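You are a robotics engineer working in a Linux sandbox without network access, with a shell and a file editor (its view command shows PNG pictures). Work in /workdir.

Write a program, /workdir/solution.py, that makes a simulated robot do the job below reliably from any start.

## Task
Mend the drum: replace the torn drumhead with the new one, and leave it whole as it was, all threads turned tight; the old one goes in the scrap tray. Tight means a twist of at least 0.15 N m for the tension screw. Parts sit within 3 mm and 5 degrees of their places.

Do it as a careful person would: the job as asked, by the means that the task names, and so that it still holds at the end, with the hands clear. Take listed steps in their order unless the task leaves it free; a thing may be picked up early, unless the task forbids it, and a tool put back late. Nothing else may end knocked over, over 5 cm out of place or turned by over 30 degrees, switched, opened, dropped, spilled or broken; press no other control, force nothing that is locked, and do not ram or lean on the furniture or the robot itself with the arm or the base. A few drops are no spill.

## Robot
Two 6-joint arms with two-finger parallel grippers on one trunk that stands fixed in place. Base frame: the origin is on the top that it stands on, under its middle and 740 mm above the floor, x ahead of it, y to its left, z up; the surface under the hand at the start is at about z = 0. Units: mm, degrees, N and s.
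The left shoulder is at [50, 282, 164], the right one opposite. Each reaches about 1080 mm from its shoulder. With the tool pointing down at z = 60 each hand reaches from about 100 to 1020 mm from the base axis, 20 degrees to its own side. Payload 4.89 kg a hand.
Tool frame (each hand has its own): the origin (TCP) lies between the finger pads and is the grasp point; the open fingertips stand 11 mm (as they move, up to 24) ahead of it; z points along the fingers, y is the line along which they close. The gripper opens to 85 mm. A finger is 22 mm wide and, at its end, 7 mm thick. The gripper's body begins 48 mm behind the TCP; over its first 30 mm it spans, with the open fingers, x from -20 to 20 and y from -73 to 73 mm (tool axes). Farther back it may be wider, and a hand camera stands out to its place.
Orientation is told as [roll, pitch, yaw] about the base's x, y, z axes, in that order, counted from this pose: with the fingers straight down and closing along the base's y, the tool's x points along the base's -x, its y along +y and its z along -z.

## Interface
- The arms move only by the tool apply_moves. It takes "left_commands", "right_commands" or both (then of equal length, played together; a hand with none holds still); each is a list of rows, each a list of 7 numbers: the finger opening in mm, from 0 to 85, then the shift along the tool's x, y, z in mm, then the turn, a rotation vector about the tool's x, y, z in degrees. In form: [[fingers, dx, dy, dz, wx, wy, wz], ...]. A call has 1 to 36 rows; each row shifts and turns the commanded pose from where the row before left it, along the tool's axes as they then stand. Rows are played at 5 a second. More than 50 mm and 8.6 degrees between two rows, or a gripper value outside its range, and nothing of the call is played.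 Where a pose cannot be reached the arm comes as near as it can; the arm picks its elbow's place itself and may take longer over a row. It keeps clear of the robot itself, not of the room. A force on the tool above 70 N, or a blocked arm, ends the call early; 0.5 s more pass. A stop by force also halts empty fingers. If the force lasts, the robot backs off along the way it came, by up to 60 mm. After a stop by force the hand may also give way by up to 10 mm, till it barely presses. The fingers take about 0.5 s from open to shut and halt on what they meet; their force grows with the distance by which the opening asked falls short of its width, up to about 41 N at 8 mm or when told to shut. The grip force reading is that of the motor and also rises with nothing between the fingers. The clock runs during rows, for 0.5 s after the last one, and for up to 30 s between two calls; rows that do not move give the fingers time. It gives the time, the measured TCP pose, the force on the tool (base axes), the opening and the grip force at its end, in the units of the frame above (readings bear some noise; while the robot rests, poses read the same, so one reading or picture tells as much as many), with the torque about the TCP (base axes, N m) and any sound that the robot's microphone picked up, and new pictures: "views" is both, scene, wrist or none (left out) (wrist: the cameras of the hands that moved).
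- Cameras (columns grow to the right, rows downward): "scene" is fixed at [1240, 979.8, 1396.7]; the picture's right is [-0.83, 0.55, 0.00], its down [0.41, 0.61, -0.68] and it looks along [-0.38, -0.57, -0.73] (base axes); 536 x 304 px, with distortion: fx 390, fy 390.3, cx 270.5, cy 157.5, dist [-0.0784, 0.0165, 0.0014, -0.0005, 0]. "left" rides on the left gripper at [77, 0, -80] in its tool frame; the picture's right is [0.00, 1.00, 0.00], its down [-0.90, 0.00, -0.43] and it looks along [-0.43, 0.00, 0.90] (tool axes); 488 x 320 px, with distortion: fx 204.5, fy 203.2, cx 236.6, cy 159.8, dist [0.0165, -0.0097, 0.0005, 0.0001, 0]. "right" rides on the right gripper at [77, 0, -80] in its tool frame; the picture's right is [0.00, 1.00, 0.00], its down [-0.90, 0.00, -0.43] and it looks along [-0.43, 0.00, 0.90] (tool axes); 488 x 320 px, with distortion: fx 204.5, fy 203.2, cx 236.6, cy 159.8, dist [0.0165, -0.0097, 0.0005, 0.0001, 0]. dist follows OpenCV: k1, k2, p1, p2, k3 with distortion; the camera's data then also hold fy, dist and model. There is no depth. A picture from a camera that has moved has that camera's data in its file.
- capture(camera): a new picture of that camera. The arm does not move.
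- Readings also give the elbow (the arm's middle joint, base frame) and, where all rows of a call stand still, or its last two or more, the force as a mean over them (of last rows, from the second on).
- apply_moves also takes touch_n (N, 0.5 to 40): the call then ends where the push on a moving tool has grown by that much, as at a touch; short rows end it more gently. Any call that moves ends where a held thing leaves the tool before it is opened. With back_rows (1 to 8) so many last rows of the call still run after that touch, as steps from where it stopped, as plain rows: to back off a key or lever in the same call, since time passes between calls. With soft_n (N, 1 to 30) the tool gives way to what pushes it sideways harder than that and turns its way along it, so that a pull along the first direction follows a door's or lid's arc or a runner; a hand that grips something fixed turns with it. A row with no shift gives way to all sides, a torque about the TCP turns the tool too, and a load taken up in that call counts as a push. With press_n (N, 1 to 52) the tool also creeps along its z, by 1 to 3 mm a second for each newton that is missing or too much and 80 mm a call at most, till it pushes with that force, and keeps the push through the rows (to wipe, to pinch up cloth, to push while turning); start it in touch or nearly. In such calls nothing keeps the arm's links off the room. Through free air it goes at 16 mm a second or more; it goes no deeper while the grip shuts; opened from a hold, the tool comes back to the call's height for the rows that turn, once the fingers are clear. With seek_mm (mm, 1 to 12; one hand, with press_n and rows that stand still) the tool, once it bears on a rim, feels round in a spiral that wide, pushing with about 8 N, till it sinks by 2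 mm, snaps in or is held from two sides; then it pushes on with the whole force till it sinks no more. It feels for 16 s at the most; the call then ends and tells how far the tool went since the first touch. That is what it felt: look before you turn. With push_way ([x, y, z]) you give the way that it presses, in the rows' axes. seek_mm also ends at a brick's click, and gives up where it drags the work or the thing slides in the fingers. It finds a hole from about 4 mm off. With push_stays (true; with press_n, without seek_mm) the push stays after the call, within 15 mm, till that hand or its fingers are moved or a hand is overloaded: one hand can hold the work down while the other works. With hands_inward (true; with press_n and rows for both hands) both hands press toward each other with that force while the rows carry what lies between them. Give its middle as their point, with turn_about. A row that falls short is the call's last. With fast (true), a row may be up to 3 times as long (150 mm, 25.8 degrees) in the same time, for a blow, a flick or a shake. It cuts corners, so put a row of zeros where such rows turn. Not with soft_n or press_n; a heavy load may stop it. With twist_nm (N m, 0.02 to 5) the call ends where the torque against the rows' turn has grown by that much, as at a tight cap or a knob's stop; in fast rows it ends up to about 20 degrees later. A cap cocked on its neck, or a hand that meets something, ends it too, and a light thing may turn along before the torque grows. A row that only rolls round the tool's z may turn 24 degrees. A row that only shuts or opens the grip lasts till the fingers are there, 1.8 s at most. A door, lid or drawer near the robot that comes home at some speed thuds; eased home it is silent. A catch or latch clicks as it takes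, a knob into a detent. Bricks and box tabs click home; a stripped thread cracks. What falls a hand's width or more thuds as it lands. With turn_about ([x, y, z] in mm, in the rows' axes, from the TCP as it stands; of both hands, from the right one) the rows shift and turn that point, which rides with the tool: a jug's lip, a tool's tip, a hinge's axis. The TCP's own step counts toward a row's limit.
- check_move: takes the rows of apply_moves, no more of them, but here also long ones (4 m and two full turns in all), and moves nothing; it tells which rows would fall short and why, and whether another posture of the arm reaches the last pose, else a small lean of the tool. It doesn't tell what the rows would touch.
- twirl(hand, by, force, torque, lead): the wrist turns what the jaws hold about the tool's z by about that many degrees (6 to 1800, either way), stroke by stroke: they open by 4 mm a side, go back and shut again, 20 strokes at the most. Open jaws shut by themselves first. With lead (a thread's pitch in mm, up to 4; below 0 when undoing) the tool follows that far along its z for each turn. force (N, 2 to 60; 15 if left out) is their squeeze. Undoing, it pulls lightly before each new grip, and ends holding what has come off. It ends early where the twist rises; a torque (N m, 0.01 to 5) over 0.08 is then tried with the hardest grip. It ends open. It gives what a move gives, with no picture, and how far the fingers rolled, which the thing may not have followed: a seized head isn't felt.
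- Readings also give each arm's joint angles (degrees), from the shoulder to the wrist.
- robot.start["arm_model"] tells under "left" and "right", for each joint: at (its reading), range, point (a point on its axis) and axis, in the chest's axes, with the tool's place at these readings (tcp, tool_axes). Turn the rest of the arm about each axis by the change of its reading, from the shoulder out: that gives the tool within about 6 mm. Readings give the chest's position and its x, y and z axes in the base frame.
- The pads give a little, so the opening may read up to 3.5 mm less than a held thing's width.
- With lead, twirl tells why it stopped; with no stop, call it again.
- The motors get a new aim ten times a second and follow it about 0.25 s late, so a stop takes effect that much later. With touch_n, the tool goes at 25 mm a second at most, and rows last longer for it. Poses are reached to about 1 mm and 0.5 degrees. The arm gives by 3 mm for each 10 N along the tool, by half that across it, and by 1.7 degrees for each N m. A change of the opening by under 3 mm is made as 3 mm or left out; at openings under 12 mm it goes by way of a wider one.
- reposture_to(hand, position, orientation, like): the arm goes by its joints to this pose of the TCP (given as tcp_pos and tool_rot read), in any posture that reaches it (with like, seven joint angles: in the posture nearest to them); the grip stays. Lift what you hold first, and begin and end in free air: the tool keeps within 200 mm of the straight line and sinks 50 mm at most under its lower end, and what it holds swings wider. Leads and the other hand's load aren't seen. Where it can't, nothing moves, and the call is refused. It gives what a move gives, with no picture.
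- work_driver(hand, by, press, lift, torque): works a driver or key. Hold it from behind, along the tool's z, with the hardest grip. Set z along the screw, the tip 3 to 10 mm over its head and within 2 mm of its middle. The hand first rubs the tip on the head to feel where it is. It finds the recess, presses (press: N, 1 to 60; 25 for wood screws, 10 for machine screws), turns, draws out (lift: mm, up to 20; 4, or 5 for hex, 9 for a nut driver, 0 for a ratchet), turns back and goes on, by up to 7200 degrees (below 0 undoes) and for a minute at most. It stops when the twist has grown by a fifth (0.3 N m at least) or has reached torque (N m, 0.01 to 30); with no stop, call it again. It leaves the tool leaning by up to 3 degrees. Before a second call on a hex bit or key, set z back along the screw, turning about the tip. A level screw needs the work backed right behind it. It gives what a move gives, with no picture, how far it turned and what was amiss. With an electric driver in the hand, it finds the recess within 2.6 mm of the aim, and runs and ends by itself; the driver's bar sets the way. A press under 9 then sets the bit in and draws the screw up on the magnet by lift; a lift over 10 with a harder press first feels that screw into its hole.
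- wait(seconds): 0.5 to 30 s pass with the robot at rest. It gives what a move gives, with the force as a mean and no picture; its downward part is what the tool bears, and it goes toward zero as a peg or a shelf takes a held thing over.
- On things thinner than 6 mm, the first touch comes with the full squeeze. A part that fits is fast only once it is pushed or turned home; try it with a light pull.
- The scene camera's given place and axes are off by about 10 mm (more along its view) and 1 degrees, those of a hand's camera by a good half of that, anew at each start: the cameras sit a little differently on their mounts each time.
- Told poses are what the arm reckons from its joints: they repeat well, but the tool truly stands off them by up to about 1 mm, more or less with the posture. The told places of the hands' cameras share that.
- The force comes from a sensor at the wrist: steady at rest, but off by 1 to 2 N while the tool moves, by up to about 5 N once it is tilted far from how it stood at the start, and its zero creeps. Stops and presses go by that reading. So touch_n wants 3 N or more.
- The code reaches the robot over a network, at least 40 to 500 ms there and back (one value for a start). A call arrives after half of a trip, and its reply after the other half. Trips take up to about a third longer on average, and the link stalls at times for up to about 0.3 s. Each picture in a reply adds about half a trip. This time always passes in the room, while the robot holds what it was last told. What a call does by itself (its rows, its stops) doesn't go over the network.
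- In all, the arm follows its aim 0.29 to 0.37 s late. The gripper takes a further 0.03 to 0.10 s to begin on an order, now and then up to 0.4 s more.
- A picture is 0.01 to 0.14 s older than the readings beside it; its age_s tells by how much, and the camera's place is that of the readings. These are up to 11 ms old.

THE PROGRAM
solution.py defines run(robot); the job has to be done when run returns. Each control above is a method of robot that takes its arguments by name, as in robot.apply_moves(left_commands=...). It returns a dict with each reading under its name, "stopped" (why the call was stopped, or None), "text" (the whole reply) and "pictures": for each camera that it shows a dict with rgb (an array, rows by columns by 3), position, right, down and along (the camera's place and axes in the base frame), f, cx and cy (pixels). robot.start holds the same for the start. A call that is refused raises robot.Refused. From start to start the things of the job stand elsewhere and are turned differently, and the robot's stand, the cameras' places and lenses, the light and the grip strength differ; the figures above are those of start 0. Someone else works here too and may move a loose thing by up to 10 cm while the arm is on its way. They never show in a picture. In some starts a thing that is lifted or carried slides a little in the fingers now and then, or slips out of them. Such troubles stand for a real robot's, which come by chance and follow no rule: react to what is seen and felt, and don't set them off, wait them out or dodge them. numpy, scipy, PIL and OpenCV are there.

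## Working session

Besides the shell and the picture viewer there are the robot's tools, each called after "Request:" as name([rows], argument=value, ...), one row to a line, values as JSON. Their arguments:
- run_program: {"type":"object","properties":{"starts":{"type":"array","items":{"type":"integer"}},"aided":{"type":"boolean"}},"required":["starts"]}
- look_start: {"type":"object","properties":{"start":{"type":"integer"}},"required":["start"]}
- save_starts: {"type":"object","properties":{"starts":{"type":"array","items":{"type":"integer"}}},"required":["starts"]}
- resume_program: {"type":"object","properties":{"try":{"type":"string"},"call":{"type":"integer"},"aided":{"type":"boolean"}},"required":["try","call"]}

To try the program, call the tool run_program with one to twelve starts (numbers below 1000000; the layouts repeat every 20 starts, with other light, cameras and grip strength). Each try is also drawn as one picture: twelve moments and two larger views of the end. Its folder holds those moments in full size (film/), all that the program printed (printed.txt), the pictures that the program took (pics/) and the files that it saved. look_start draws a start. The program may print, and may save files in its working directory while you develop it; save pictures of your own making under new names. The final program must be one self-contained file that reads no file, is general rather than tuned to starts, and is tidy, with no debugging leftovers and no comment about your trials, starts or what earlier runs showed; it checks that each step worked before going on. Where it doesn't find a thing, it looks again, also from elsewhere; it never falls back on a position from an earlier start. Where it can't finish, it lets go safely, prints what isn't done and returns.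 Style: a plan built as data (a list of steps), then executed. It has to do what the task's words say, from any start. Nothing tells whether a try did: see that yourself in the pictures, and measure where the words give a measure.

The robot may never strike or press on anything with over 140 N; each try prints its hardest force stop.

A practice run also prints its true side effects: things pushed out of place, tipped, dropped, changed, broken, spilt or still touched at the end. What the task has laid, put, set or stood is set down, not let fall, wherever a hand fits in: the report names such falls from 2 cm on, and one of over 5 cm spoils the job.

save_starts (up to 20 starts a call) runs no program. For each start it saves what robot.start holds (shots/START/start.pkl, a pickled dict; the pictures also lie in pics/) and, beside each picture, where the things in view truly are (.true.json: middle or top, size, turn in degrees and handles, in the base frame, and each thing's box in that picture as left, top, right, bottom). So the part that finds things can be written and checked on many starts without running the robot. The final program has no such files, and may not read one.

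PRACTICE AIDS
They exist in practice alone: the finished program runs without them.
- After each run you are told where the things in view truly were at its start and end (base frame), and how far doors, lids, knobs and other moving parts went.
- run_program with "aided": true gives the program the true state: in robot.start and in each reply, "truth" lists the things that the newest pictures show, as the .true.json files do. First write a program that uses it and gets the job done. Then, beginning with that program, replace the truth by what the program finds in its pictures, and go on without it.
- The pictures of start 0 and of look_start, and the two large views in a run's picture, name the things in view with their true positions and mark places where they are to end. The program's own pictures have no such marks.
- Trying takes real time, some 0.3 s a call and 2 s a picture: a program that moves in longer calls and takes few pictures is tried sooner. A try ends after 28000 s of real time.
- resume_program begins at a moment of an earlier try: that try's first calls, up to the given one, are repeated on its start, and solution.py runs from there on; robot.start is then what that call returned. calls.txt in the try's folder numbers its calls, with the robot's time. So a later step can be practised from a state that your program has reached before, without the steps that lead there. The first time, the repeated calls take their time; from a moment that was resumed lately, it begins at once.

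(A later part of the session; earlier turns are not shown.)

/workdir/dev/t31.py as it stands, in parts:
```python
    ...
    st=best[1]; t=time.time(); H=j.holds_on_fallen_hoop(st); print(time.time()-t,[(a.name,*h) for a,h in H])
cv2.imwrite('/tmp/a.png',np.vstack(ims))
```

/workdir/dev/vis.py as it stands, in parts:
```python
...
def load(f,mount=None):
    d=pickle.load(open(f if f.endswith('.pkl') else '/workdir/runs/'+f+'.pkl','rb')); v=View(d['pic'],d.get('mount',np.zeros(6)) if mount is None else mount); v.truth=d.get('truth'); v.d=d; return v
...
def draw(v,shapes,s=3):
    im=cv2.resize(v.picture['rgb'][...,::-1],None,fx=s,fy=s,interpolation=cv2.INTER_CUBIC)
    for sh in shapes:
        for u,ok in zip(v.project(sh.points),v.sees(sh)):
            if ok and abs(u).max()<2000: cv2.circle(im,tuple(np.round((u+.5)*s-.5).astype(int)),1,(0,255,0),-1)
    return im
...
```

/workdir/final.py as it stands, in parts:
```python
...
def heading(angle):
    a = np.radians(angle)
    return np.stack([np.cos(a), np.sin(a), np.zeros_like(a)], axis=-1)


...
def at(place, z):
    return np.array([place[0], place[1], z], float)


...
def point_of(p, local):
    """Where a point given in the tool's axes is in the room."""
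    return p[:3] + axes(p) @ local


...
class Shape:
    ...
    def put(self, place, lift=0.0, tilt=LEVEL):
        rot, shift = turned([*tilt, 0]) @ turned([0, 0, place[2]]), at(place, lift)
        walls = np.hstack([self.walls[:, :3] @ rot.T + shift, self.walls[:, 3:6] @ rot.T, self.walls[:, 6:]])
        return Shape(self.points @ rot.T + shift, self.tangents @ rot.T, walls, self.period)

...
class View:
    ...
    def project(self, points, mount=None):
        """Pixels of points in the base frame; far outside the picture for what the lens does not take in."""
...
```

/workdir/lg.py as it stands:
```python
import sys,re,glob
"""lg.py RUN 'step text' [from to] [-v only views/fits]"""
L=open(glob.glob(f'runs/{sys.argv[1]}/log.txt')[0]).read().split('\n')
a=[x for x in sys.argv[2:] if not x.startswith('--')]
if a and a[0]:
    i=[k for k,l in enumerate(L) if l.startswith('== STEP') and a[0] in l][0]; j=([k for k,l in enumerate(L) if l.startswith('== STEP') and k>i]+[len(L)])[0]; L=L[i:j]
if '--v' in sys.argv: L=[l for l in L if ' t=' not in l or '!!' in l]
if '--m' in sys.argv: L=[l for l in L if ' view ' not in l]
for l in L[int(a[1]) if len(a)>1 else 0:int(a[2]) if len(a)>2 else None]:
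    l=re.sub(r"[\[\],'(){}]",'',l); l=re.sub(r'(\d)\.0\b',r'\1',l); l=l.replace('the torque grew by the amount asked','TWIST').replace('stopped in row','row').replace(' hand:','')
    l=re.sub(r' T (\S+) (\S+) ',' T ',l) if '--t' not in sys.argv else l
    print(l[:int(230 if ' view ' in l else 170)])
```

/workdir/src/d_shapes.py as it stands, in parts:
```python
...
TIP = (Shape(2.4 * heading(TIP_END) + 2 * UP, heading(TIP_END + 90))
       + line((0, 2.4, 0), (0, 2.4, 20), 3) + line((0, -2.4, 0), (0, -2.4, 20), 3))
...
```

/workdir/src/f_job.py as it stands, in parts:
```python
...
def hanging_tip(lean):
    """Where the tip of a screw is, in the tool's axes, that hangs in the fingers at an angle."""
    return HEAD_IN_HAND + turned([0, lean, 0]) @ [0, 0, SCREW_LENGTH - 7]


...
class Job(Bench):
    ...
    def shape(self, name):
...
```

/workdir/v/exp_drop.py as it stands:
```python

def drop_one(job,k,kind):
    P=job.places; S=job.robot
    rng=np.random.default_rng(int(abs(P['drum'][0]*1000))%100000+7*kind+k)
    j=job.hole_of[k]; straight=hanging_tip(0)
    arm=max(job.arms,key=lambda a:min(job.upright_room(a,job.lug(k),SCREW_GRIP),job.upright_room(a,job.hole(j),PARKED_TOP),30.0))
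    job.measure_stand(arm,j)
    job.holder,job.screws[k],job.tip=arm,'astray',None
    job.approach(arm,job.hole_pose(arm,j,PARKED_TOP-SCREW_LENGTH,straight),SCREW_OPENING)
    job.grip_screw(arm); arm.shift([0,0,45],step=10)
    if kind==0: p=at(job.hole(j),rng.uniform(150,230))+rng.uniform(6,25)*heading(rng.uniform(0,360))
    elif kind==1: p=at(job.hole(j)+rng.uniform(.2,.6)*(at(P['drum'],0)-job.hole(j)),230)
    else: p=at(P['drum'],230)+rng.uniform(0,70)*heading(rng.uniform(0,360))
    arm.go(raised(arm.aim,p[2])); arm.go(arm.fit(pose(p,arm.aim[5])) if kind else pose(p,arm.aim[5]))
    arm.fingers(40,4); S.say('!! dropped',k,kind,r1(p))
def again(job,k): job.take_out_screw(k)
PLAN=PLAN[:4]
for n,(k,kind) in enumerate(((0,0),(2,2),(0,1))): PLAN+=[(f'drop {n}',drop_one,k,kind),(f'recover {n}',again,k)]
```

```bash
cd /workdir; cp -r src v/src_036; ./mk.sh src/dev.py v/exp_drop.py
```

```text
(no output)
```

Request:
run_program(starts=[140,141,143,148,155,158], aided=true)

```text
start 140: the program ran to its end; ended at 1039 s after 409 calls; force stops 0; side effects: none; picture: runs/036_start140/film.png
truly, at the start (base frame, mm): small drum middle [576.0, -76.0, 50.0], turned 91.0 degrees; new drumhead middle [446.0, -312.0, 40.0], turned 84.0 degrees; drum hoop middle [576.0, -76.0, 102.0], turned 91.0 degrees; tension screw middle [506.0, -9.0, 94.0], turned 91.0 degrees; tension screw middle [509.0, -145.0, 94.0], turned 91.0 degrees; tension screw middle [645.0, -142.0, 94.0], turned 91.0 degrees; tension screw middle [642.0, -6.0, 94.0], turned 91.0 degrees; torn drumhead middle [576.0, -76.0, 92.0], turned 91.0 degrees; scrap tray top [468.0, 286.0, 5.0], turned 83.0 degrees; scrap tray middle [468.0, 286.0, 14.0], turned 83.0 degrees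; drumhead stand middle [446.0, -312.0, 24.0], turned 84.0 degrees; screw stand middle [466.0, 64.0, 23.0], turned 81.0 degrees; drum leaflet middle [200.0, -75.0, 133.0], turned 90.0 degrees
truly, at the end (base frame, mm): small drum middle [576.0, -76.0, 50.0], turned 92.0 degrees; new drumhead middle [446.0, -312.0, 40.0], turned 84.0 degrees; drum hoop middle [576.0, -76.0, 102.0], turned 92.0 degrees; tension screw middle [446.0, 67.0, 41.0], turned 125.0 degrees; tension screw middle [510.0, -146.0, 94.0], turned 92.0 degrees; tension screw middle [398.0, 75.0, 41.0], turned -114.0 degrees; tension screw middle [641.0, -6.0, 94.0], turned 92.0 degrees; torn drumhead middle [576.0, -76.0, 92.0], turned 92.0 degrees; scrap tray top [468.0, 286.0, 5.0], turned 83.0 degrees; screw stand middle [470.0, 63.0, 23.0], turned 80.0 degrees; drum leaflet middle [200.0, -75.0, 133.0], turned 90.0 degrees; scrap tray middle [468.0, 286.0, 14.0], turned 83.0 degrees; drumhead stand middle [446.0, -312.0, 24.0], turned 84.0 degrees
The drum is mended.
time 1038.2 calls 409 cpu 54

start 141: the program ran to its end; ended at 2100 s after 787 calls; force stops 0; side effects: none; picture: runs/036_start141/film.png
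truly, at the start (base frame, mm): small drum middle [614.0, -225.0, 50.0], turned 99.0 degrees; new drumhead middle [410.0, -320.0, 40.0], turned 90.0 degrees; drum hoop middle [614.0, -225.0, 102.0], turned 99.0 degrees; tension screw middle [537.0, -168.0, 94.0], turned 99.0 degrees; tension screw middle [558.0, -302.0, 94.0], turned 99.0 degrees; tension screw middle [692.0, -281.0, 94.0], turned 99.0 degrees; tension screw middle [671.0, -147.0, 94.0], turned 99.0 degrees; torn drumhead middle [614.0, -225.0, 92.0], turned 99.0 degrees; scrap tray top [464.0, 273.0, 5.0], turned 107.0 degrees; screw stand middle [548.0, 63.0, 23.0], turned 112.0 degrees; scrap tray middle [464.0, 273.0, 14.0], turned 107.0 degrees; drumhead stand middle [410.0, -320.0, 24.0], turned 90.0 degrees
truly, at the end (base frame, mm): small drum middle [563.0, -135.0, 50.0], turned 99.0 degrees; new drumhead middle [410.0, -320.0, 40.0], turned 90.0 degrees; drum hoop middle [563.0, -135.0, 102.0], turned 99.0 degrees; tension screw middle [531.0, 56.0, 41.0], turned 166.0 degrees; tension screw middle [506.0, -212.0, 94.0], turned 99.0 degrees; tension screw middle [619.0, -57.0, 94.0], turned 99.0 degrees; torn drumhead middle [563.0, -136.0, 92.0], turned 99.0 degrees; scrap tray top [464.0, 273.0, 5.0], turned 107.0 degrees; drumhead stand middle [410.0, -320.0, 24.0], turned 90.0 degrees; scrap tray middle [464.0, 273.0, 14.0], turned 107.0 degrees
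recover 0: the right hand cannot get a view
recover 0: the right hand cannot get a view
recover 2: the right hand cannot get a view
recover 2: the screw is caught where it lies
recover 2: the right hand cannot get a view
recover 2: the right hand met something on its way down
recover 2: the right hand cannot get a view
Not done: recover 2
time 2099.7 calls 787 cpu 109

start 143: the program ran to its end; ended at 1273 s after 583 calls; force stops 0; side effects: none; picture: runs/036_start143/film.png
truly, at the start (base frame, mm): small drum middle [468.0, -37.0, 50.0], turned 86.0 degrees; new drumhead middle [429.0, -341.0, 40.0], turned 72.0 degrees; drum hoop middle [468.0, -37.0, 102.0], turned 86.0 degrees; tension screw middle [405.0, 36.0, 94.0], turned 86.0 degrees; tension screw middle [395.0, -99.0, 94.0], turned 86.0 degrees; tension screw middle [531.0, -109.0, 94.0], turned 86.0 degrees; tension screw middle [541.0, 26.0, 94.0], turned 86.0 degrees; torn drumhead middle [468.0, -37.0, 92.0], turned 86.0 degrees; scrap tray top [448.0, 269.0, 5.0], turned 87.0 degrees; drumhead stand middle [429.0, -341.0, 24.0], turned 72.0 degrees; screw stand middle [532.0, 112.0, 23.0], turned 86.0 degrees; scrap tray middle [448.0, 269.0, 14.0], turned 87.0 degrees; drum leaflet middle [203.0, -60.0, 133.0], turned 90.0 degrees
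truly, at the end (base frame, mm): small drum middle [471.0, -36.0, 50.0], turned 88.0 degrees; new drumhead middle [429.0, -341.0, 40.0], turned 72.0 degrees; drum hoop middle [471.0, -36.0, 102.0], turned 88.0 degrees; tension screw middle [405.0, 34.0, 94.0], turned 88.0 degrees; tension screw middle [508.0, 120.0, 41.0], turned -122.0 degrees; tension screw middle [536.0, -107.0, 94.0], turned 88.0 degrees; tension screw middle [460.0, 81.0, 11.0], turned -5.0 degrees; torn drumhead middle [471.0, -36.0, 92.0], turned 88.0 degrees; scrap tray top [447.0, 270.0, 5.0], turned 87.0 degrees; scrap tray middle [447.0, 270.0, 14.0], turned 87.0 degrees; screw stand middle [532.0, 117.0, 23.0], turned 83.0 degrees; drumhead stand middle [429.0, -341.0, 24.0], turned 72.0 degrees; drum leaflet middle [203.0, -60.0, 133.0], turned 90.0 degrees
recover 0: the fallen screw was not found
recover 0: the screw is not between the fingers
recover 0: the fallen screw was not found
recover 0: the fallen screw was not found
recover 0: the screw is not between the fingers
Not done: recover 0; drop 1; recover 1; drop 2; recover 2
time 1272.5 calls 583 cpu 65

start 148: the program ran to its end; ended at 1253 s after 520 calls; force stops 0; side effects: none; picture: runs/036_start148/film.png
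truly, at the start (base frame, mm): small drum middle [585.0, -147.0, 50.0], turned 133.0 degrees; new drumhead middle [409.0, -390.0, 40.0], turned 88.0 degrees; drum hoop middle [585.0, -147.0, 102.0], turned 133.0 degrees; tension screw middle [489.0, -144.0, 94.0], turned 133.0 degrees; tension screw middle [581.0, -243.0, 94.0], turned 133.0 degrees; tension screw middle [681.0, -151.0, 94.0], turned 133.0 degrees; tension screw middle [588.0, -51.0, 94.0], turned 133.0 degrees; torn drumhead middle [585.0, -147.0, 92.0], turned 133.0 degrees; scrap tray top [457.0, 214.0, 5.0], turned 107.0 degrees; screw stand middle [560.0, 13.0, 23.0], turned 91.0 degrees; scrap tray middle [457.0, 214.0, 14.0], turned 107.0 degrees; drum leaflet middle [205.0, -152.0, 133.0], turned 90.0 degrees; drumhead stand middle [409.0, -390.0, 24.0], turned 88.0 degrees
truly, at the end (base frame, mm): small drum middle [587.0, -146.0, 50.0], turned 132.0 degrees; new drumhead middle [409.0, -390.0, 40.0], turned 88.0 degrees; drum hoop middle [588.0, -146.0, 102.0], turned 132.0 degrees; tension screw middle [541.0, 11.0, 41.0], turned -13.0 degrees; tension screw middle [583.0, -242.0, 94.0], turned 132.0 degrees; tension screw middle [493.0, 10.0, 41.0], turned -46.0 degrees; tension screw middle [592.0, -50.0, 94.0], turned 132.0 degrees; torn drumhead middle [588.0, -146.0, 92.0], turned 132.0 degrees; scrap tray top [457.0, 214.0, 5.0], turned 107.0 degrees; screw stand middle [565.0, 12.0, 23.0], turned 91.0 degrees; scrap tray middle [457.0, 214.0, 14.0], turned 107.0 degrees; drum leaflet middle [205.0, -152.0, 133.0], turned 90.0 degrees; drumhead stand middle [409.0, -390.0, 24.0], turned 88.0 degrees
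The drum is mended.
time 1252.7 calls 520 cpu 57

start 155: the program ran to its end; ended at 847 s after 370 calls; force stops 0; side effects: none; picture: runs/036_start155/film.png
truly, at the start (base frame, mm): small drum middle [498.0, -110.0, 50.0], turned 81.0 degrees; new drumhead middle [442.0, -311.0, 40.0], turned 92.0 degrees; drum hoop middle [498.0, -110.0, 102.0], turned 81.0 degrees; tension screw middle [441.0, -32.0, 94.0], turned 81.0 degrees; tension screw middle [420.0, -167.0, 94.0], turned 81.0 degrees; tension screw middle [554.0, -187.0, 94.0], turned 81.0 degrees; tension screw middle [575.0, -53.0, 94.0], turned 81.0 degrees; torn drumhead middle [498.0, -110.0, 92.0], turned 81.0 degrees; scrap tray top [457.0, 295.0, 5.0], turned 84.0 degrees; drumhead stand middle [442.0, -311.0, 24.0], turned 92.0 degrees; screw stand middle [518.0, 62.0, 23.0], turned 90.0 degrees; drum leaflet middle [200.0, -75.0, 133.0], turned 90.0 degrees; scrap tray middle [457.0, 295.0, 14.0], turned 84.0 degrees
truly, at the end (base frame, mm): small drum middle [499.0, -109.0, 50.0], turned 82.0 degrees; new drumhead middle [442.0, -311.0, 40.0], turned 92.0 degrees; drum hoop middle [499.0, -109.0, 102.0], turned 82.0 degrees; tension screw middle [441.0, -32.0, 94.0], turned 82.0 degrees; tension screw middle [496.0, 64.0, 41.0], turned -140.0 degrees; tension screw middle [557.0, -185.0, 94.0], turned 82.0 degrees; tension screw middle [448.0, 66.0, 41.0], turned 162.0 degrees; torn drumhead middle [499.0, -109.0, 92.0], turned 82.0 degrees; scrap tray top [457.0, 295.0, 5.0], turned 84.0 degrees; screw stand middle [520.0, 64.0, 23.0], turned 88.0 degrees; scrap tray middle [457.0, 295.0, 14.0], turned 84.0 degrees; drum leaflet middle [200.0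, -75.0, 133.0], turned 90.0 degrees; drumhead stand middle [442.0, -311.0, 24.0], turned 92.0 degrees
The drum is mended.
time 847.0 calls 370 cpu 51

start 158: the program ran to its end; ended at 737 s after 310 calls; force stops 0; side effects: none; picture: runs/036_start158/film.png
truly, at the start (base frame, mm): small drum middle [619.0, -222.0, 50.0], turned 114.0 degrees; new drumhead middle [407.0, -337.0, 40.0], turned 88.0 degrees; drum hoop middle [619.0, -222.0, 102.0], turned 114.0 degrees; tension screw middle [529.0, -187.0, 94.0], turned 114.0 degrees; tension screw middle [584.0, -312.0, 94.0], turned 114.0 degrees; tension screw middle [708.0, -257.0, 94.0], turned 114.0 degrees; tension screw middle [654.0, -133.0, 94.0], turned 114.0 degrees; torn drumhead middle [619.0, -222.0, 92.0], turned 114.0 degrees; scrap tray top [474.0, 257.0, 5.0], turned 89.0 degrees; drumhead stand middle [407.0, -337.0, 24.0], turned 88.0 degrees; screw stand middle [513.0, 57.0, 23.0], turned 109.0 degrees; scrap tray middle [474.0, 257.0, 14.0], turned 89.0 degrees
truly, at the end (base frame, mm): small drum middle [550.0, -106.0, 50.0], turned 114.0 degrees; new drumhead middle [407.0, -337.0, 40.0], turned 88.0 degrees; drum hoop middle [550.0, -105.0, 102.0], turned 114.0 degrees; tension screw middle [449.0, 32.0, 41.0], turned 64.0 degrees; tension screw middle [516.0, -195.0, 94.0], turned 114.0 degrees; tension screw middle [494.0, 48.0, 41.0], turned -97.0 degrees; tension screw middle [585.0, -16.0, 94.0], turned 114.0 degrees; torn drumhead middle [551.0, -106.0, 92.0], turned 114.0 degrees; scrap tray top [474.0, 257.0, 5.0], turned 89.0 degrees; screw stand middle [517.0, 57.0, 23.0], turned 110.0 degrees; scrap tray middle [474.0, 257.0, 14.0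], turned 89.0 degrees; drum leaflet middle [197.0, -43.0, 133.0], turned 89.0 degrees; drumhead stand middle [407.0, -337.0, 24.0], turned 88.0 degrees
The drum is mended.
time 737.1 calls 310 cpu 45
```

```bash
cd /workdir; for s in 140 141 143; do echo == $s; grep -E '^!!|PICK|INSPECT|TIP|STEP (drop|recover)' runs/036_start$s/log.txt | cut -c1-170; done
```

```text
== 140
== STEP drop 0 call 134 
!! dropped 0 0 [387.4, 95.8, 154.9]
== STEP recover 0 call 143 
   INSPECT [348.0, 187.0, 10.0] -> 0.6 [343.8, 183.2, 15.8] -15 False TRUE [([369.0, 176.0, 9.0], 68.0, 79)]
   PICK [343.8, 183.2, 15.8] -15 False left (0, 10, 17, 270, 0, 40) room 6.1
   INSPECT [528.0, -287.0, 10.0] -> 0.0 TRUE [([600.0, 116.0, 8.0], -87.0, 80)]
   INSPECT [471.0, 301.0, 10.0] -> 0.36 [459.5, 308.0, 12.3] -99 False TRUE [([600.0, 116.0, 8.0], -87.0, 80)]
   INSPECT [624.0, 115.0, 10.0] -> 0.64 [625.5, 117.8, 15.2] -175 False TRUE [([600.0, 116.0, 8.0], -87.0, 80)]
   PICK [625.5, 117.8, 15.2] -175 False left (0, 0, 25, 180, 0, 45) room 36.0
   TIP ([34.5, -2.1, 64.9], 35)
== STEP drop 1 call 233 
!! dropped 2 2 [600.2, -76.7, 230.0]
== STEP recover 1 call 242 
   INSPECT [609.0, -32.0, 112.0] -> 0.64 [608.1, -24.7, 115.7] -99 False TRUE [([604.0, -51.0, 110.0], -20.0, 79)]
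   PICK [608.1, -24.7, 115.7] -99 False left (20, 0, 11, 180, 0, 0) room 14.3
   INSPECT [375.0, -110.0, 10.0] -> 0.57 [375.1, -105.2, 14.6] -90 False TRUE [([376.0, -132.0, 8.0], -10.0, 80)]
   PICK [375.1, -105.2, 14.6] -90 False left (0, 0, 25, 180, 0, 45) room 36.9
   TIP ([36.9, -1.2, 63.9], 38)
== STEP drop 2 call 322 
!! dropped 0 1 [467.6, 15.6, 230.0]
== STEP recover 2 call 331 
   INSPECT [522.0, -275.0, 10.0] -> 0.0 TRUE [([430.0, 19.0, 9.0], 117.0, 79)]
   INSPECT [408.0, 19.0, 10.0] -> 0.58 [404.2, 20.9, 15.7] -4 False TRUE [([430.0, 19.0, 9.0], 117.0, 79)]
   PICK [404.2, 20.9, 15.7] -4 False left (0, 10, 17, 270, 0, 0) room 18.0
   INSPECT [375.0, -83.0, 10.0] -> 0.6 [375.9, -79.4, 15.3] -90 False TRUE [([376.0, -106.0, 8.0], 34.0, 80)]
   PICK [375.9, -79.4, 15.3] -90 False left (0, 0, 25, 180, 0, 45) room 12.8
   TIP ([34.4, -1.5, 64.9], 35)
== 141
== STEP drop 0 call 152 
!! dropped 0 0 [499.0, 23.6, 167.4]
== STEP recover 0 call 161 
   INSPECT [519.0, -47.0, 10.0] -> 0.39 [514.8, -53.8, 6.1] 17 False TRUE [([540.0, -39.0, 9.0], 129.0, 79)]
   INSPECT [444.0, -251.0, 10.0] -> 0.0 TRUE [([540.0, -39.0, 9.0], 129.0, 79)]
   INSPECT [402.0, -242.0, 10.0] -> 0.0 TRUE [([540.0, -39.0, 9.0], 129.0, 79)]
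   INSPECT [459.0, 292.0, 10.0] -> 0.0 TRUE [([540.0, -39.0, 9.0], 129.0, 79)]
   INSPECT [474.0, 244.0, 10.0] -> 0.0 TRUE [([540.0, -39.0, 9.0], 129.0, 79)]
   INSPECT [339.0, -275.0, 10.0] -> 0.0 TRUE [([540.0, -39.0, 9.0], 129.0, 79)]
   INSPECT [579.0, -158.0, 112.0] -> 0.0 TRUE [([540.0, -39.0, 9.0], 129.0, 79)]
   INSPECT [588.0, -260.0, 10.0] -> 0.0 TRUE [([540.0, -39.0, 9.0], 129.0, 79)]
   INSPECT [573.0, -116.0, 112.0] -> 0.0 TRUE [([540.0, -39.0, 9.0], 129.0, 79)]
   INSPECT [495.0, -335.0, 10.0] -> 0.0 TRUE [([540.0, -39.0, 9.0], 129.0, 79)]
   INSPECT [738.0, -131.0, 10.0] -> 0.0 TRUE [([540.0, -39.0, 9.0], 129.0, 79)]
   INSPECT [738.0, -188.0, 10.0] -> 0.0 TRUE [([540.0, -39.0, 9.0], 129.0, 79)]
!! TROUBLE Trouble('the right hand cannot get a view')
   INSPECT [513.0, -47.0, 10.0] -> 0.42 [515.7, -52.4, 11.2] 16 False TRUE [([540.0, -39.0, 9.0], 129.0, 79)]
   INSPECT [465.0, 274.0, 10.0] -> 0.0 TRUE [([540.0, -39.0, 9.0], 129.0, 79)]
   INSPECT [477.0, 241.0, 10.0] -> 0.0 TRUE [([540.0, -39.0, 9.0], 129.0, 79)]
   INSPECT [588.0, -260.0, 10.0] -> 0.0 TRUE [([540.0, -39.0, 9.0], 129.0, 79)]
   INSPECT [582.0, -155.0, 112.0] -> 0.0 TRUE [([540.0, -39.0, 9.0], 129.0, 79)]
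   INSPECT [576.0, -113.0, 112.0] -> 0.0 TRUE [([540.0, -39.0, 9.0], 129.0, 79)]
   INSPECT [738.0, -167.0, 10.0] -> 0.0 TRUE [([540.0, -39.0, 9.0], 129.0, 79)]
   INSPECT [738.0, -110.0, 10.0] -> 0.0 [732.5, -90.0, 3.8] 90 False TRUE [([540.0, -39.0, 9.0], 129.0, 79)]
   INSPECT [366.0, 529.0, 10.0] -> 0.0 TRUE [([540.0, -39.0, 9.0], 129.0, 79)]
   INSPECT [432.0, -404.0, 10.0] -> 0.28 [440.2, -397.6, 10.3] 174 False TRUE [([540.0, -39.0, 9.0], 129.0, 79)]
!! TROUBLE Trouble('the right hand cannot get a view')
   INSPECT [513.0, -47.0, 10.0] -> 0.52 [513.9, -45.7, 14.0] 19 False TRUE [([540.0, -39.0, 9.0], 129.0, 79)]
   PICK [513.9, -45.7, 14.0] 19 False left (0, 10, 17, 270, 0, -20) room 8.6
   INSPECT [375.0, 16.0, 10.0] -> 0.66 [374.9, 19.6, 13.6] -93 False TRUE [([373.0, -5.0, 8.0], 30.0, 80)]
   PICK [374.9, 19.6, 13.6] -93 False left (0, 0, 25, 180, 0, 45) room 41.4
   TIP ([32.6, 0.2, 65.6], 33)
== STEP drop 1 call 413 
!! dropped 2 2 [569.6, -85.5, 230.0]
== STEP recover 1 call 422 
   INSPECT [606.0, -149.0, 112.0] -> 0.69 [605.6, -151.3, 113.6] 0 True TRUE [([606.0, -152.0, 135.0], 71.0, 180)]
   PICK [605.6, -151.3, 113.6] 0 True left (0, 0, 25, 120, 0, 45) room 7.8
   INSPECT [378.0, 34.0, 10.0] -> 0.67 [378.2, 36.3, 15.9] -92 False TRUE [([377.0, 11.0, 9.0], -9.0, 79)]
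   PICK [378.2, 36.3, 15.9] -92 False left (0, 0, 25, 180, 0, 45) room 30.9
   TIP ([32.3, 0.2, 65.7], 33)
== STEP drop 2 call 488 
!! dropped 0 1 [502.5, 2.0, 230.0]
== STEP recover 2 call 497 
   INSPECT [492.0, -71.0, 10.0] -> 0.46 [488.9, -62.3, 10.6] 0 True TRUE [([490.0, -62.0, 34.0], 19.0, 180)]
   INSPECT [456.0, -257.0, 10.0] -> 0.0 TRUE [([490.0, -62.0, 34.0], 19.0, 180)]
   INSPECT [459.0, 289.0, 10.0] -> 0.4 [449.7, 288.1, 13.6] -76 False TRUE [([490.0, -62.0, 34.0], 19.0, 180)]
   INSPECT [339.0, -275.0, 10.0] -> 0.0 TRUE [([490.0, -62.0, 34.0], 19.0, 180)]
   INSPECT [582.0, -161.0, 112.0] -> 0.0 TRUE [([490.0, -62.0, 34.0], 19.0, 180)]
   INSPECT [588.0, -260.0, 10.0] -> 0.0 TRUE [([490.0, -62.0, 34.0], 19.0, 180)]
   INSPECT [579.0, -113.0, 112.0] -> 0.0 TRUE [([490.0, -62.0, 34.0], 19.0, 180)]
   INSPECT [495.0, -323.0, 10.0] -> 0.0 TRUE [([490.0, -62.0, 34.0], 19.0, 180)]
   INSPECT [738.0, -203.0, 10.0] -> 0.37 [733.2, -199.9, 1.8] 91 False TRUE [([490.0, -62.0, 34.0], 19.0, 180)]
   INSPECT [738.0, -131.0, 10.0] -> 0.0 TRUE [([490.0, -62.0, 34.0], 19.0, 180)]
   INSPECT [435.0, -401.0, 10.0] -> 0.3 [428.5, -397.4, -0.3] 170 False TRUE [([490.0, -62.0, 34.0], 19.0, 180)]
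!! TROUBLE Trouble('the right hand cannot get a view')
   INSPECT [492.0, -62.0, 10.0] -> 0.53 [488.6, -62.6, 5.8] 0 True TRUE [([490.0, -62.0, 34.0], 19.0, 180)]
   PICK [488.6, -62.6, 5.8] 0 True right (0, 0, 25, 120, 0, 45) room -13.6
!! TROUBLE Trouble('the screw is caught where it lies')
   INSPECT [486.0, -59.0, 10.0] -> 0.41 [496.4, -68.1, 18.8] 28 False TRUE [([490.0, -64.0, 34.0], 29.0, 180)]
   INSPECT [438.0, -245.0, 10.0] -> 0.0 TRUE [([490.0, -64.0, 34.0], 29.0, 180)]
   INSPECT [459.0, 286.0, 10.0] -> 0.35 [450.7, 284.1, 13.0] -75 False TRUE [([490.0, -64.0, 34.0], 29.0, 180)]
   INSPECT [471.0, 244.0, 10.0] -> 0.0 TRUE [([490.0, -64.0, 34.0], 29.0, 180)]
   INSPECT [588.0, -260.0, 10.0] -> 0.0 TRUE [([490.0, -64.0, 34.0], 29.0, 180)]
   INSPECT [582.0, -158.0, 112.0] -> 0.0 TRUE [([490.0, -64.0, 34.0], 29.0, 180)]
   INSPECT [738.0, -140.0, 10.0] -> 0.0 TRUE [([490.0, -64.0, 34.0], 29.0, 180)]
   INSPECT [738.0, -170.0, 10.0] -> 0.0 TRUE [([490.0, -64.0, 34.0], 29.0, 180)]
!! TROUBLE Trouble('the right hand cannot get a view')
   INSPECT [510.0, -83.0, 112.0] -> 0.0 TRUE [([490.0, -64.0, 34.0], 29.0, 180)]
   INSPECT [474.0, -56.0, 10.0] -> 0.0 TRUE [([490.0, -64.0, 34.0], 29.0, 180)]
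   INSPECT [492.0, -65.0, 10.0] -> 0.53 [487.9, -63.0, 14.6] 0 True TRUE [([490.0, -64.0, 34.0], 29.0, 180)]
   PICK [487.9, -63.0, 14.6] 0 True right (0, 0, 25, 90, 0, 45) room -6.2
!! TROUBLE Trouble('the right hand met something on its way down')
   INSPECT [489.0, -62.0, 10.0] -> 0.42 [488.9, -65.7, 2.5] 0 True TRUE [([490.0, -64.0, 34.0], 29.0, 180)]
   INSPECT [420.0, -242.0, 10.0] -> 0.0 TRUE [([490.0, -64.0, 34.0], 29.0, 180)]
   INSPECT [462.0, 277.0, 10.0] -> 0.0 TRUE [([490.0, -64.0, 34.0], 29.0, 180)]
   INSPECT [471.0, 244.0, 10.0] -> 0.32 [477.5, 240.6, 1.5] 0 True TRUE [([490.0, -64.0, 34.0], 29.0, 180)]
   INSPECT [591.0, -263.0, 10.0] -> 0.0 TRUE [([490.0, -64.0, 34.0], 29.0, 180)]
   INSPECT [585.0, -158.0, 112.0] -> 0.0 TRUE [([490.0, -64.0, 34.0], 29.0, 180)]
   INSPECT [648.0, -164.0, 10.0] -> 0.0 TRUE [([490.0, -64.0, 34.0], 29.0, 180)]
   INSPECT [495.0, -326.0, 10.0] -> 0.0 TRUE [([490.0, -64.0, 34.0], 29.0, 180)]
   INSPECT [738.0, -119.0, 10.0] -> 0.37 [732.4, -105.1, -1.7] 89 False TRUE [([490.0, -64.0, 34.0], 29.0, 180)]
!! TROUBLE Trouble('the right hand cannot get a view')
== 143
== STEP drop 0 call 143 
!! dropped 0 0 [476.6, 130.1, 206.8]
== STEP recover 0 call 152 
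   INSPECT [402.0, 109.0, 10.0] -> 0.69 [402.9, 104.3, 15.2] 91 False TRUE [([403.0, 130.0, 9.0], 3.0, 79)]
   PICK [402.9, 104.3, 15.2] 91 False left (0, 0, 25, 180, 0, 0) room 11.6
   INSPECT [627.0, 229.0, 10.0] -> 0.65 [627.0, 225.8, 16.3] 154 False TRUE [([604.0, 237.0, 8.0], 62.0, 80)]
   PICK [627.0, 225.8, 16.3] 154 False left (0, 0, 25, 180, 0, 45) room 34.8
   TIP ([40.0, -2.0, 62.6], 41)
   INSPECT [462.0, 52.0, 10.0] -> 0.38 [456.2, 67.0, 12.4] -17 False TRUE [([460.0, 81.0, 11.0], -5.0, 86)]
   INSPECT [369.0, -281.0, 10.0] -> 0.0 TRUE [([460.0, 81.0, 11.0], -5.0, 86)]
   INSPECT [447.0, 274.0, 10.0] -> 0.0 TRUE [([460.0, 81.0, 11.0], -5.0, 86)]
   INSPECT [444.0, 238.0, 10.0] -> 0.0 TRUE [([460.0, 81.0, 11.0], -5.0, 86)]
!! TROUBLE Trouble('the fallen screw was not found')
   INSPECT [456.0, 52.0, 10.0] -> 0.33 [457.3, 64.6, 2.7] -4 False TRUE [([460.0, 81.0, 11.0], -5.0, 86)]
   INSPECT [444.0, 271.0, 10.0] -> 0.0 TRUE [([460.0, 81.0, 11.0], -5.0, 86)]
   INSPECT [444.0, 238.0, 10.0] -> 0.0 TRUE [([460.0, 81.0, 11.0], -5.0, 86)]
   INSPECT [567.0, -116.0, 10.0] -> 0.0 TRUE [([460.0, 81.0, 11.0], -5.0, 86)]
   INSPECT [444.0, 301.0, 10.0] -> 0.41 [436.4, 291.1, 12.2] -93 False TRUE [([460.0, 81.0, 11.0], -5.0, 86)]
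   INSPECT [594.0, -125.0, 10.0] -> 0.0 TRUE [([460.0, 81.0, 11.0], -5.0, 86)]
   PICK [436.4, 291.1, 12.2] -93 False left (0, 0, 25, 180, 0, 45) room 14.9
!! TROUBLE Trouble('the screw is not between the fingers')
   INSPECT [456.0, 55.0, 10.0] -> 0.3 [444.0, 59.7, 10.4] 0 False TRUE [([460.0, 81.0, 11.0], -5.0, 86)]
   INSPECT [447.0, 304.0, 10.0] -> 0.4 [436.4, 291.2, 13.0] -93 False TRUE [([460.0, 81.0, 11.0], -5.0, 86)]
   INSPECT [444.0, 271.0, 10.0] -> 0.0 TRUE [([460.0, 81.0, 11.0], -5.0, 86)]
   INSPECT [444.0, 238.0, 10.0] -> 0.0 TRUE [([460.0, 81.0, 11.0], -5.0, 86)]
!! TROUBLE Trouble('the fallen screw was not found')
   INSPECT [456.0, 55.0, 10.0] -> 0.29 [446.8, 59.7, 7.0] -1 False TRUE [([460.0, 81.0, 11.0], -5.0, 86)]
   INSPECT [444.0, 271.0, 10.0] -> 0.0 TRUE [([460.0, 81.0, 11.0], -5.0, 86)]
   INSPECT [444.0, 238.0, 10.0] -> 0.0 TRUE [([460.0, 81.0, 11.0], -5.0, 86)]
   INSPECT [594.0, -125.0, 10.0] -> 0.0 TRUE [([460.0, 81.0, 11.0], -5.0, 86)]
!! TROUBLE Trouble('the fallen screw was not found')
   INSPECT [456.0, 55.0, 10.0] -> 0.28 [446.8, 59.8, 9.1] -1 False TRUE [([460.0, 81.0, 11.0], -5.0, 86)]
   INSPECT [444.0, 238.0, 10.0] -> 0.0 TRUE [([460.0, 81.0, 11.0], -5.0, 86)]
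   INSPECT [444.0, 271.0, 10.0] -> 0.0 TRUE [([460.0, 81.0, 11.0], -5.0, 86)]
   INSPECT [579.0, -116.0, 10.0] -> 0.0 TRUE [([460.0, 81.0, 11.0], -5.0, 86)]
   INSPECT [444.0, 304.0, 10.0] -> 0.4 [436.2, 291.0, 12.1] -93 False TRUE [([460.0, 81.0, 11.0], -5.0, 86)]
   PICK [436.2, 291.0, 12.1] -93 False left (0, 0, 25, 180, 0, 45) room 14.9
!! TROUBLE Trouble('the screw is not between the fingers')
```

```bash
cd /workdir; python lg.py 036_start143 'recover 0' > /tmp/l.txt; n=$(grep -n 'TIP' /tmp/l.txt | head -1 | cut -d: -f1); sed -n "$((n-3)),$((n+32))p" /tmp/l.txt | grep -v '  pin' | cut -c1-215
```

```text
   TIP 40 -2 62.6 41
#205 t=467.4 l 527.9 77.2 230.2 0.3 0.2 -94.4 F 0.2 -0.5 -0.2 T 0.01 o 24 42.9 
#206 view v0206l drum 471 -36 50 88 0 new 429 -341 40 72 0 hoop 471 -36 102 88 0 crew 405 34 94 88 0 crew 508 115 41 -116 2 crew 536 -107 94 88 0 crew 529 92 192 -17 35 tor 471 -36 92 88 0 tand 532 113 23 86 0 tray 
   fit 150 0.74 1 531.4 112.8 -4.4 was 530.8 112.7 -4.5
#207 t=469.9 l 464.5 128.5 229.8 0.3 -40.7 -94.4 F -0.1 0.2 0.4 T 0.03 o 24 42.2 
#208 t=474.9 l 464 127.7 132.2 -0.1 -41 -94.6 F -0.7 0 0.7 T 0.07 o 24 43 touch_n: 5
#209 t=475.8 l 464.1 128.6 132.8 0.3 -40.6 -94.3 F -0.6 0 0.9 T 0.05 o 24 42.9 
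#210 t=476.8 l 464.3 128.4 132.9 -0.3 -40.3 -94.5 F -0.9 0.2 0.7 T 0.08 o 24 43.4 
#211 t=477.7 l 464.3 128.6 132.6 -0.1 -41 -94.6 F -0.4 0.6 0.7 T 0.04 o 24 43.3 
#212 t=478.7 l 464 128.4 132.4 0.2 -40.5 -94.3 F -0.5 0.5 0.5 T 0.06 o 24 43.1 
#213 t=479.6 l 464.1 128.5 132.5 0.3 -40.6 -94.3 F -0.3 0.6 0.4 T 0.04 o 24 42.7 
#214 t=480.6 l 465.2 129.2 132 -0.1 -41 -94.6 F -0.2 -0.2 0.2 T 0.02 o 24 42.7 
#215 t=483.4 l 465.4 128.8 119.1 -0.1 -41 -94.6 F -0.7 0.4 1.1 T 0.08 o 24 42.5 touch_n: 3.5 row 11 left TOUCH
#216 t=484.4 l 465.1 128.7 123 -0.2 -40.9 -94.6 F -0.9 0 0.3 T 0.07 o 24 42.9 
#217 t=485.4 l 466.6 128.9 122.9 -0.2 -41 -94.6 F -0.8 0 0.6 T 0.06 o 24 42.7 
#218 t=486.3 l 465.9 128.1 123.8 0.3 -40.5 -94.9 F -0.7 0.6 0.5 T 0.05 o 24 42.8 
#219 t=487.3 l 466.8 128.9 122.6 -0.3 -40.2 -94.5 F -0.8 0.3 0.3 T 0.08 o 24 42.7 
#220 t=488.9 l 466.7 128.7 119.4 -0.3 -40.2 -94.5 F -0.7 0.1 1.4 T 0.08 o 24 42.6 touch_n: 3.5 row 5 left TOUCH
#221 t=489.9 l 466.8 128.8 123.4 -0.3 -40.2 -94.5 F -0.4 -0.2 0.3 T 0.02 o 24 42.6 
#222 t=490.9 l 465.9 129.6 123 -0.1 -40.9 -94.1 F -0.4 0.3 0.4 T 0.05 o 24 43.3 
#223 t=491.8 l 465.6 130.8 123.8 0.2 -40.5 -94.8 F -0.3 0.6 0 T 0.04 o 24 42.9 
#224 t=493.6 l 465.8 130.6 119.2 0.3 -40.5 -94.8 F -0.8 0.6 1.6 T 0.1 o 24 43.1 touch_n: 3.5 row 5 left TOUCH
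#225 t=494.6 l 465.5 130.8 123.3 0.2 -40.5 -94.8 F -0.2 0.2 0.5 T 0 o 24 43 
#226 t=495.5 l 464.3 130.5 122.9 -0.2 -40.9 -94.5 F -0.3 0.4 0.2 T 0.01 o 24 42.7 
#227 t=496.5 l 463 130.3 123 0.3 -40.5 -94.8 F 0.1 -0.1 0.6 T -0.02 o 24 42.8 
#228 t=498.2 l 463.3 130.4 119.3 0.2 -40.5 -94.8 F -0.8 0.1 1.4 T 0.07 o 24 42.6 touch_n: 3.5 row 5 left TOUCH
#229 t=499.2 l 462.9 130.3 123.2 0.2 -40.5 -94.8 F -0.4 0.3 0.5 T 0.03 o 24 43.3 
#230 t=500.1 l 462.6 129.5 123.1 0.2 -40.5 -94.8 F -0.1 0.4 0.7 T 0.01 o 24 42.7 
#231 t=501.1 l 462.6 128.3 123.5 -0.2 -40.9 -94.5 F -0.4 0.6 0.8 T 0.05 o 24 43 
#232 t=502.8 l 462.7 128 119.3 -0.2 -40.9 -94.6 F -0.6 0.4 1.5 T 0.06 o 24 42.9 touch_n: 3.5 row 5 left TOUCH
#233 t=503.7 l 462.6 128 122.9 -0.2 -40.9 -94.6 F -0.4 0 0.1 T 0.02 o 24 43 
#234 t=504.7 l 462.6 126.5 122.9 -0.1 -40.9 -94.6 F 0 0.1 -0.2 T 0 o 24 42.9 
#235 t=505.6 l 463.3 127.3 123.9 0.3 -40.5 -94.8 F -0.8 0.5 0.5 T 0.06 o 24 42.5 
```

```bash
cd /workdir; n=$(grep -n 'TIP' /tmp/l.txt | head -1 | cut -d: -f1); sed -n "$((n+33)),$((n+62))p" /tmp/l.txt | grep -v '  pin' | cut -c1-235; grep -n "view v020[0-9]" runs/036_start143/log.txt | cut -c1-600 | tail -2
```

```text
#236 t=506.6 l 463.3 125.8 123.6 0.2 -40.5 -94.8 F -0.5 0.7 0.7 T 0.04 o 24 43 
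#237 t=508.3 l 463.4 125.8 119.4 0.3 -40.4 -94.8 F 0 0 1.7 T 0.02 o 24 43.1 touch_n: 3.5 row 5 left TOUCH
#238 t=509.4 l 463.1 125.8 122.8 -0.6 -40.6 -94.7 F -0.5 0 0.2 T 0.02 o 24 42.8 
#239 t=510.3 l 465.3 126.7 124 0.3 -40.4 -94.8 F -0.2 0.4 0.4 T 0.02 o 24 42.5 
#240 t=511.2 l 465.3 126.7 123.7 -0.1 -40.8 -94.6 F -0.3 0.1 0.3 T 0.02 o 24 42.9 
#241 t=512.9 l 465.3 126.6 119.1 -0.1 -40.8 -94.6 F -0.4 0.5 1.7 T 0.06 o 24 43 touch_n: 3.5 row 5 left TOUCH
#242 t=513.9 l 465.5 126.8 123.2 -0.1 -40.8 -94.6 F -0.6 -0.2 0.5 T 0.05 o 24 42.8 
#243 t=514.8 l 468.4 128.4 123 -0.1 -40.8 -94.6 F -0.4 0 0.3 T 0.04 o 24 43.2 
#244 t=515.8 l 468.3 128.3 123 -0.1 -40.8 -94.6 F -0.5 -0.2 0.5 T 0.05 o 24 42.3 
#245 t=516.7 l 470 128.2 123.9 0.3 -40.4 -94.9 F -1.3 -0.2 0.3 T 0.1 o 24 43.1 
#246 t=518.5 l 469.5 128.3 119.2 0.3 -40.4 -94.9 F 0 0.3 1.9 T 0.03 o 24 42.9 touch_n: 3.5 row 5 left TOUCH
#247 t=519.5 l 469.7 128.4 123 0.3 -40.4 -94.9 F -0.2 0 0.3 T 0.02 o 24 42.6 
#248 t=520.5 l 468.6 130.6 122.8 -0.1 -40.8 -94.5 F -0.3 0.3 0.4 T 0.04 o 24 42.7 
#249 t=521.4 l 468 131.1 123.8 -0.1 -40.8 -94.6 F 0.1 -0.3 0.3 T -0.02 o 24 42.7 
#250 t=522.4 l 467.8 131.1 122.6 0.3 -40.4 -94.8 F -0.1 0.1 0.2 T 0.02 o 24 42.8 
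#251 t=524 l 467.8 131.1 119.3 0.3 -40.4 -94.8 F -0.8 -0.1 1.6 T 0.08 o 24 42.6 touch_n: 3.5 row 5 left TOUCH
#252 t=525 l 467.9 130.9 123.2 0.3 -40.4 -94.8 F -0.2 0.2 -0.1 T -0.02 o 24 42.9 
#253 t=525.9 l 466.5 132.4 123.1 -0.1 -40.8 -95.1 F -0.3 0 0.5 T 0.01 o 24 42.9 
#254 t=526.9 l 465.4 132.8 123.9 -0.1 -40.8 -94.5 F -0.3 0.4 0.1 T 0.02 o 24 43.1 
#255 t=527.9 l 465.4 132.6 123.7 0.3 -40.4 -94.8 F -0.1 0.3 0.2 T -0.03 o 24 43.2 
#256 t=529.5 l 465.5 132.7 119.2 0.3 -40.4 -94.8 F -0.6 0 1.7 T 0.05 o 24 42.7 touch_n: 3.5 row 5 left TOUCH
#257 t=530.4 l 465.5 132.5 123 0.3 -40.3 -94.8 F -0.1 0.5 0.4 T 0.01 o 24 43.2 
#258 t=531.4 l 464.2 132.8 123 -0.1 -40.7 -94.6 F -0.2 0.1 0.4 T 0.01 o 24 43 
#259 t=532.4 l 462.9 132.6 123.9 -0.1 -40.7 -94.6 F -0.4 0.2 0.4 T 0.04 o 24 42.7 
#260 t=533.4 l 462.9 132.6 122.3 -0.1 -40.8 -94.6 F 0 0 0.4 T 0.01 o 24 42.5 
#261 t=535 l 463.3 132.6 118.8 -0.1 -40.8 -94.6 F -0.8 -0.1 1.6 T 0.09 o 24 42.5 touch_n: 3.5 row 5 left TOUCH
#262 t=536 l 463 132.5 122.9 -0.1 -40.7 -94.6 F -0.4 -0.1 0.5 T 0.02 o 24 42.3 
#263 t=537 l 461.1 131.8 122.5 -0.1 -40.7 -94.6 F -0.1 -0.2 0.5 T 0 o 24 43.2 
#264 t=537.9 l 461.1 131.8 122.4 -0.1 -40.7 -94.6 F -0.2 0.2 0.6 T 0.01 o 24 42.8 
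#265 t=538.9 l 460.5 131 123.4 -0.1 -40.7 -94.6 F -0.4 0.5 0.2 T 0.02 o 24 42.7 
254:#204 view v0204l [('drum', [471.0, -36.0, 50.0], 88.0, 0), ('new', [429.0, -341.0, 40.0], 72.0, 0), ('hoop', [471.0, -36.0, 102.0], 88.0, 0), ('crew', [405.0, 34.0, 94.0], 88.0, 0), ('crew', [508.0, 115.0, 41.0], -116.0, 2), ('crew', [536.0, -107.0, 94.0], 88.0, 0), ('crew', [513.0, -58.0, 193.0], 52.0, 35), ('tor', [471.0, -36.0, 92.0], 88.0, 0), ('tand', [532.0, 113.0, 23.0], 86.0, 0), ('tray', [448.0, 270.0, 14.0], 87.0, 0)]
263:#206 view v0206l [('drum', [471.0, -36.0, 50.0], 88.0, 0), ('new', [429.0, -341.0, 40.0], 72.0, 0), ('hoop', [471.0, -36.0, 102.0], 88.0, 0), ('crew', [405.0, 34.0, 94.0], 88.0, 0), ('crew', [508.0, 115.0, 41.0], -116.0, 2), ('crew', [536.0, -107.0, 94.0], 88.0, 0), ('crew', [529.0, 92.0, 192.0], -17.0, 35), ('tor', [471.0, -36.0, 92.0], 88.0, 0), ('tand', [532.0, 113.0, 23.0], 86.0, 0), ('tray', [448.0, 270.0, 14.0], 87.0, 0)]
```

```bash
cd /workdir; n=$(grep -n 'TIP' /tmp/l.txt | head -1 | cut -d: -f1); sed -n "$((n+63)),$((n+85))p" /tmp/l.txt | grep -v '  pin' | cut -c1-200; sed -n "$((n-8)),$((n))p" /tmp/l.txt | cut -c1-100; cd dev; cat > t39.py <<'EOF'
from t36 import *
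ims=[]
for f in('036_start143/v0204l',):
    v=load(f); now=v.d['pose']
    for lean in(35,41):
        g=point_of(now,hanging_tip(lean)); sh=TIP.put([0,0,now[5]],0,lean*heading(now[5]+90)[:2]).put(at(g,0),g[2])
        im=draw(v,[sh],6); u=v.project(g); u=(u*6).astype(int); ims.append(im[max(0,u[1]-250):u[1]+350,u[0]-300:u[0]+300])
cv2.imwrite('/tmp/a.png',np.hstack([i[:min(x.shape[0] for x in ims)] for i in ims]))
EOF
python t39.py
```

```text
#266 t=540.6 l 461.1 130.9 119.3 -0.1 -40.8 -94.6 F -0.5 0.7 2 T 0.05 o 24 42.3 touch_n: 3.5 row 5 left TOUCH
#267 t=541.5 l 460.7 130.7 123.1 -0.1 -40.7 -94.6 F -0.8 0.9 0.4 T 0.09 o 24 42.6 
#268 t=542.5 l 460.1 128.3 123 0.3 -40.3 -94.9 F -0.4 1 0.4 T 0.04 o 24 43 
#269 t=543.5 l 459.4 129.4 123.6 -0.2 -40.7 -94.5 F -0.3 0.4 0.6 T 0.02 o 24 42.7 
#270 t=544.4 l 460.1 128.7 123.6 -0.1 -40.7 -94.6 F -0.1 0.3 0.3 T 0.01 o 24 42.6 
#271 t=546.2 l 460.5 128.6 119.4 -0.1 -40.7 -94.6 F -0.5 0.4 1.4 T 0.05 o 24 42.7 touch_n: 3.5 row 5 left TOUCH
#272 t=547.2 l 460.4 128.7 123.1 -0.1 -40.7 -94.6 F -0.4 0.5 0.6 T 0.03 o 24 43.1 
#273 t=548.1 l 460.8 125.6 123 -0.1 -40.7 -94.6 F -0.1 0.5 0.9 T -0.01 o 24 42.5 
#274 t=550 l 460.9 125.7 118.4 -0.1 -40.7 -94.6 F -0.6 0.1 0.8 T 0.03 o 24 42.9 touch_n: 3.5 row 6 left TOUCH
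#275 t=551 l 460.4 125.9 122.6 -0.1 -40.7 -94.6 F -0.2 0.1 0.4 T 0.01 o 24 42.9 
#276 t=552 l 462.8 125.6 122.4 -0.2 -40.7 -94.6 F -0.5 0.1 0.9 T 0.04 o 24 42.3 
#277 t=552.9 l 462.9 124 122.5 0.8 -40.6 -95.2 F -0.3 0.3 0.9 T 0.03 o 24 42.4 
#278 t=553.9 l 462.9 124 122.2 -0.1 -40.7 -94.6 F -0.3 0.5 1 T 0.03 o 24 42.8 
#279 t=560.1 l 463.1 125.2 84.3 -0.1 -40.7 -94.6 F 0.1 0.4 1.7 T 0.01 o 24 42.7 touch_n: 3.5 row 28 left TOUCH
#280 t=561.7 l 463.1 125.2 84.3 -0.1 -40.7 -94.6 F 0.08 0.42 1.36 T 0.03 o 38 0 
#281 t=565.1 l 528.7 77.8 230.1 0 0 -94.4 F -0.1 0.8 0.1 T 0 o 38 0.1 
#282 view v0282l drum 471 -36 50 88 0 new 429 -341 40 72 0 hoop 471 -36 102 88 0 crew 405 34 94 88 0 crew 508 120 41 -122 1 crew 536 -107 94 88 0 crew 460 81 11 -5 86 tor 471 -36 92 88 0 tand 532 117 
   fit 150 0.74 1 530.9 117.1 -7.1 was 531.4 112.8 -4.4
#203 t=463.2 l 526.1 -64.5 230.4 0.3 0.1 -26.1 F 0.3 0.7 0 T 0.01 o 24 42.9 
#204 view v0204l drum 471 -36 50 88 0 new 429 -341 40 72 0 hoop 471 -36 102 88 0 crew 405 34 94 88 0
   pin 25 0.76 489.9 -48.6 off -4.6 0
   pin 25 0.53 500.5 -51.4 off -0.3 0.4
   pin 25 0.73 488.4 -47.9 off -0.3 -2.1
   pin 25 0.55 502.1 -52.1 off -5.6 3
   pin 25 0.68 486.8 -47.1 off 3.1 -3.7
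   pin 25 0.75 489.3 -48.4 off -2.8 -0.8
   TIP 40 -2 62.6 41
```

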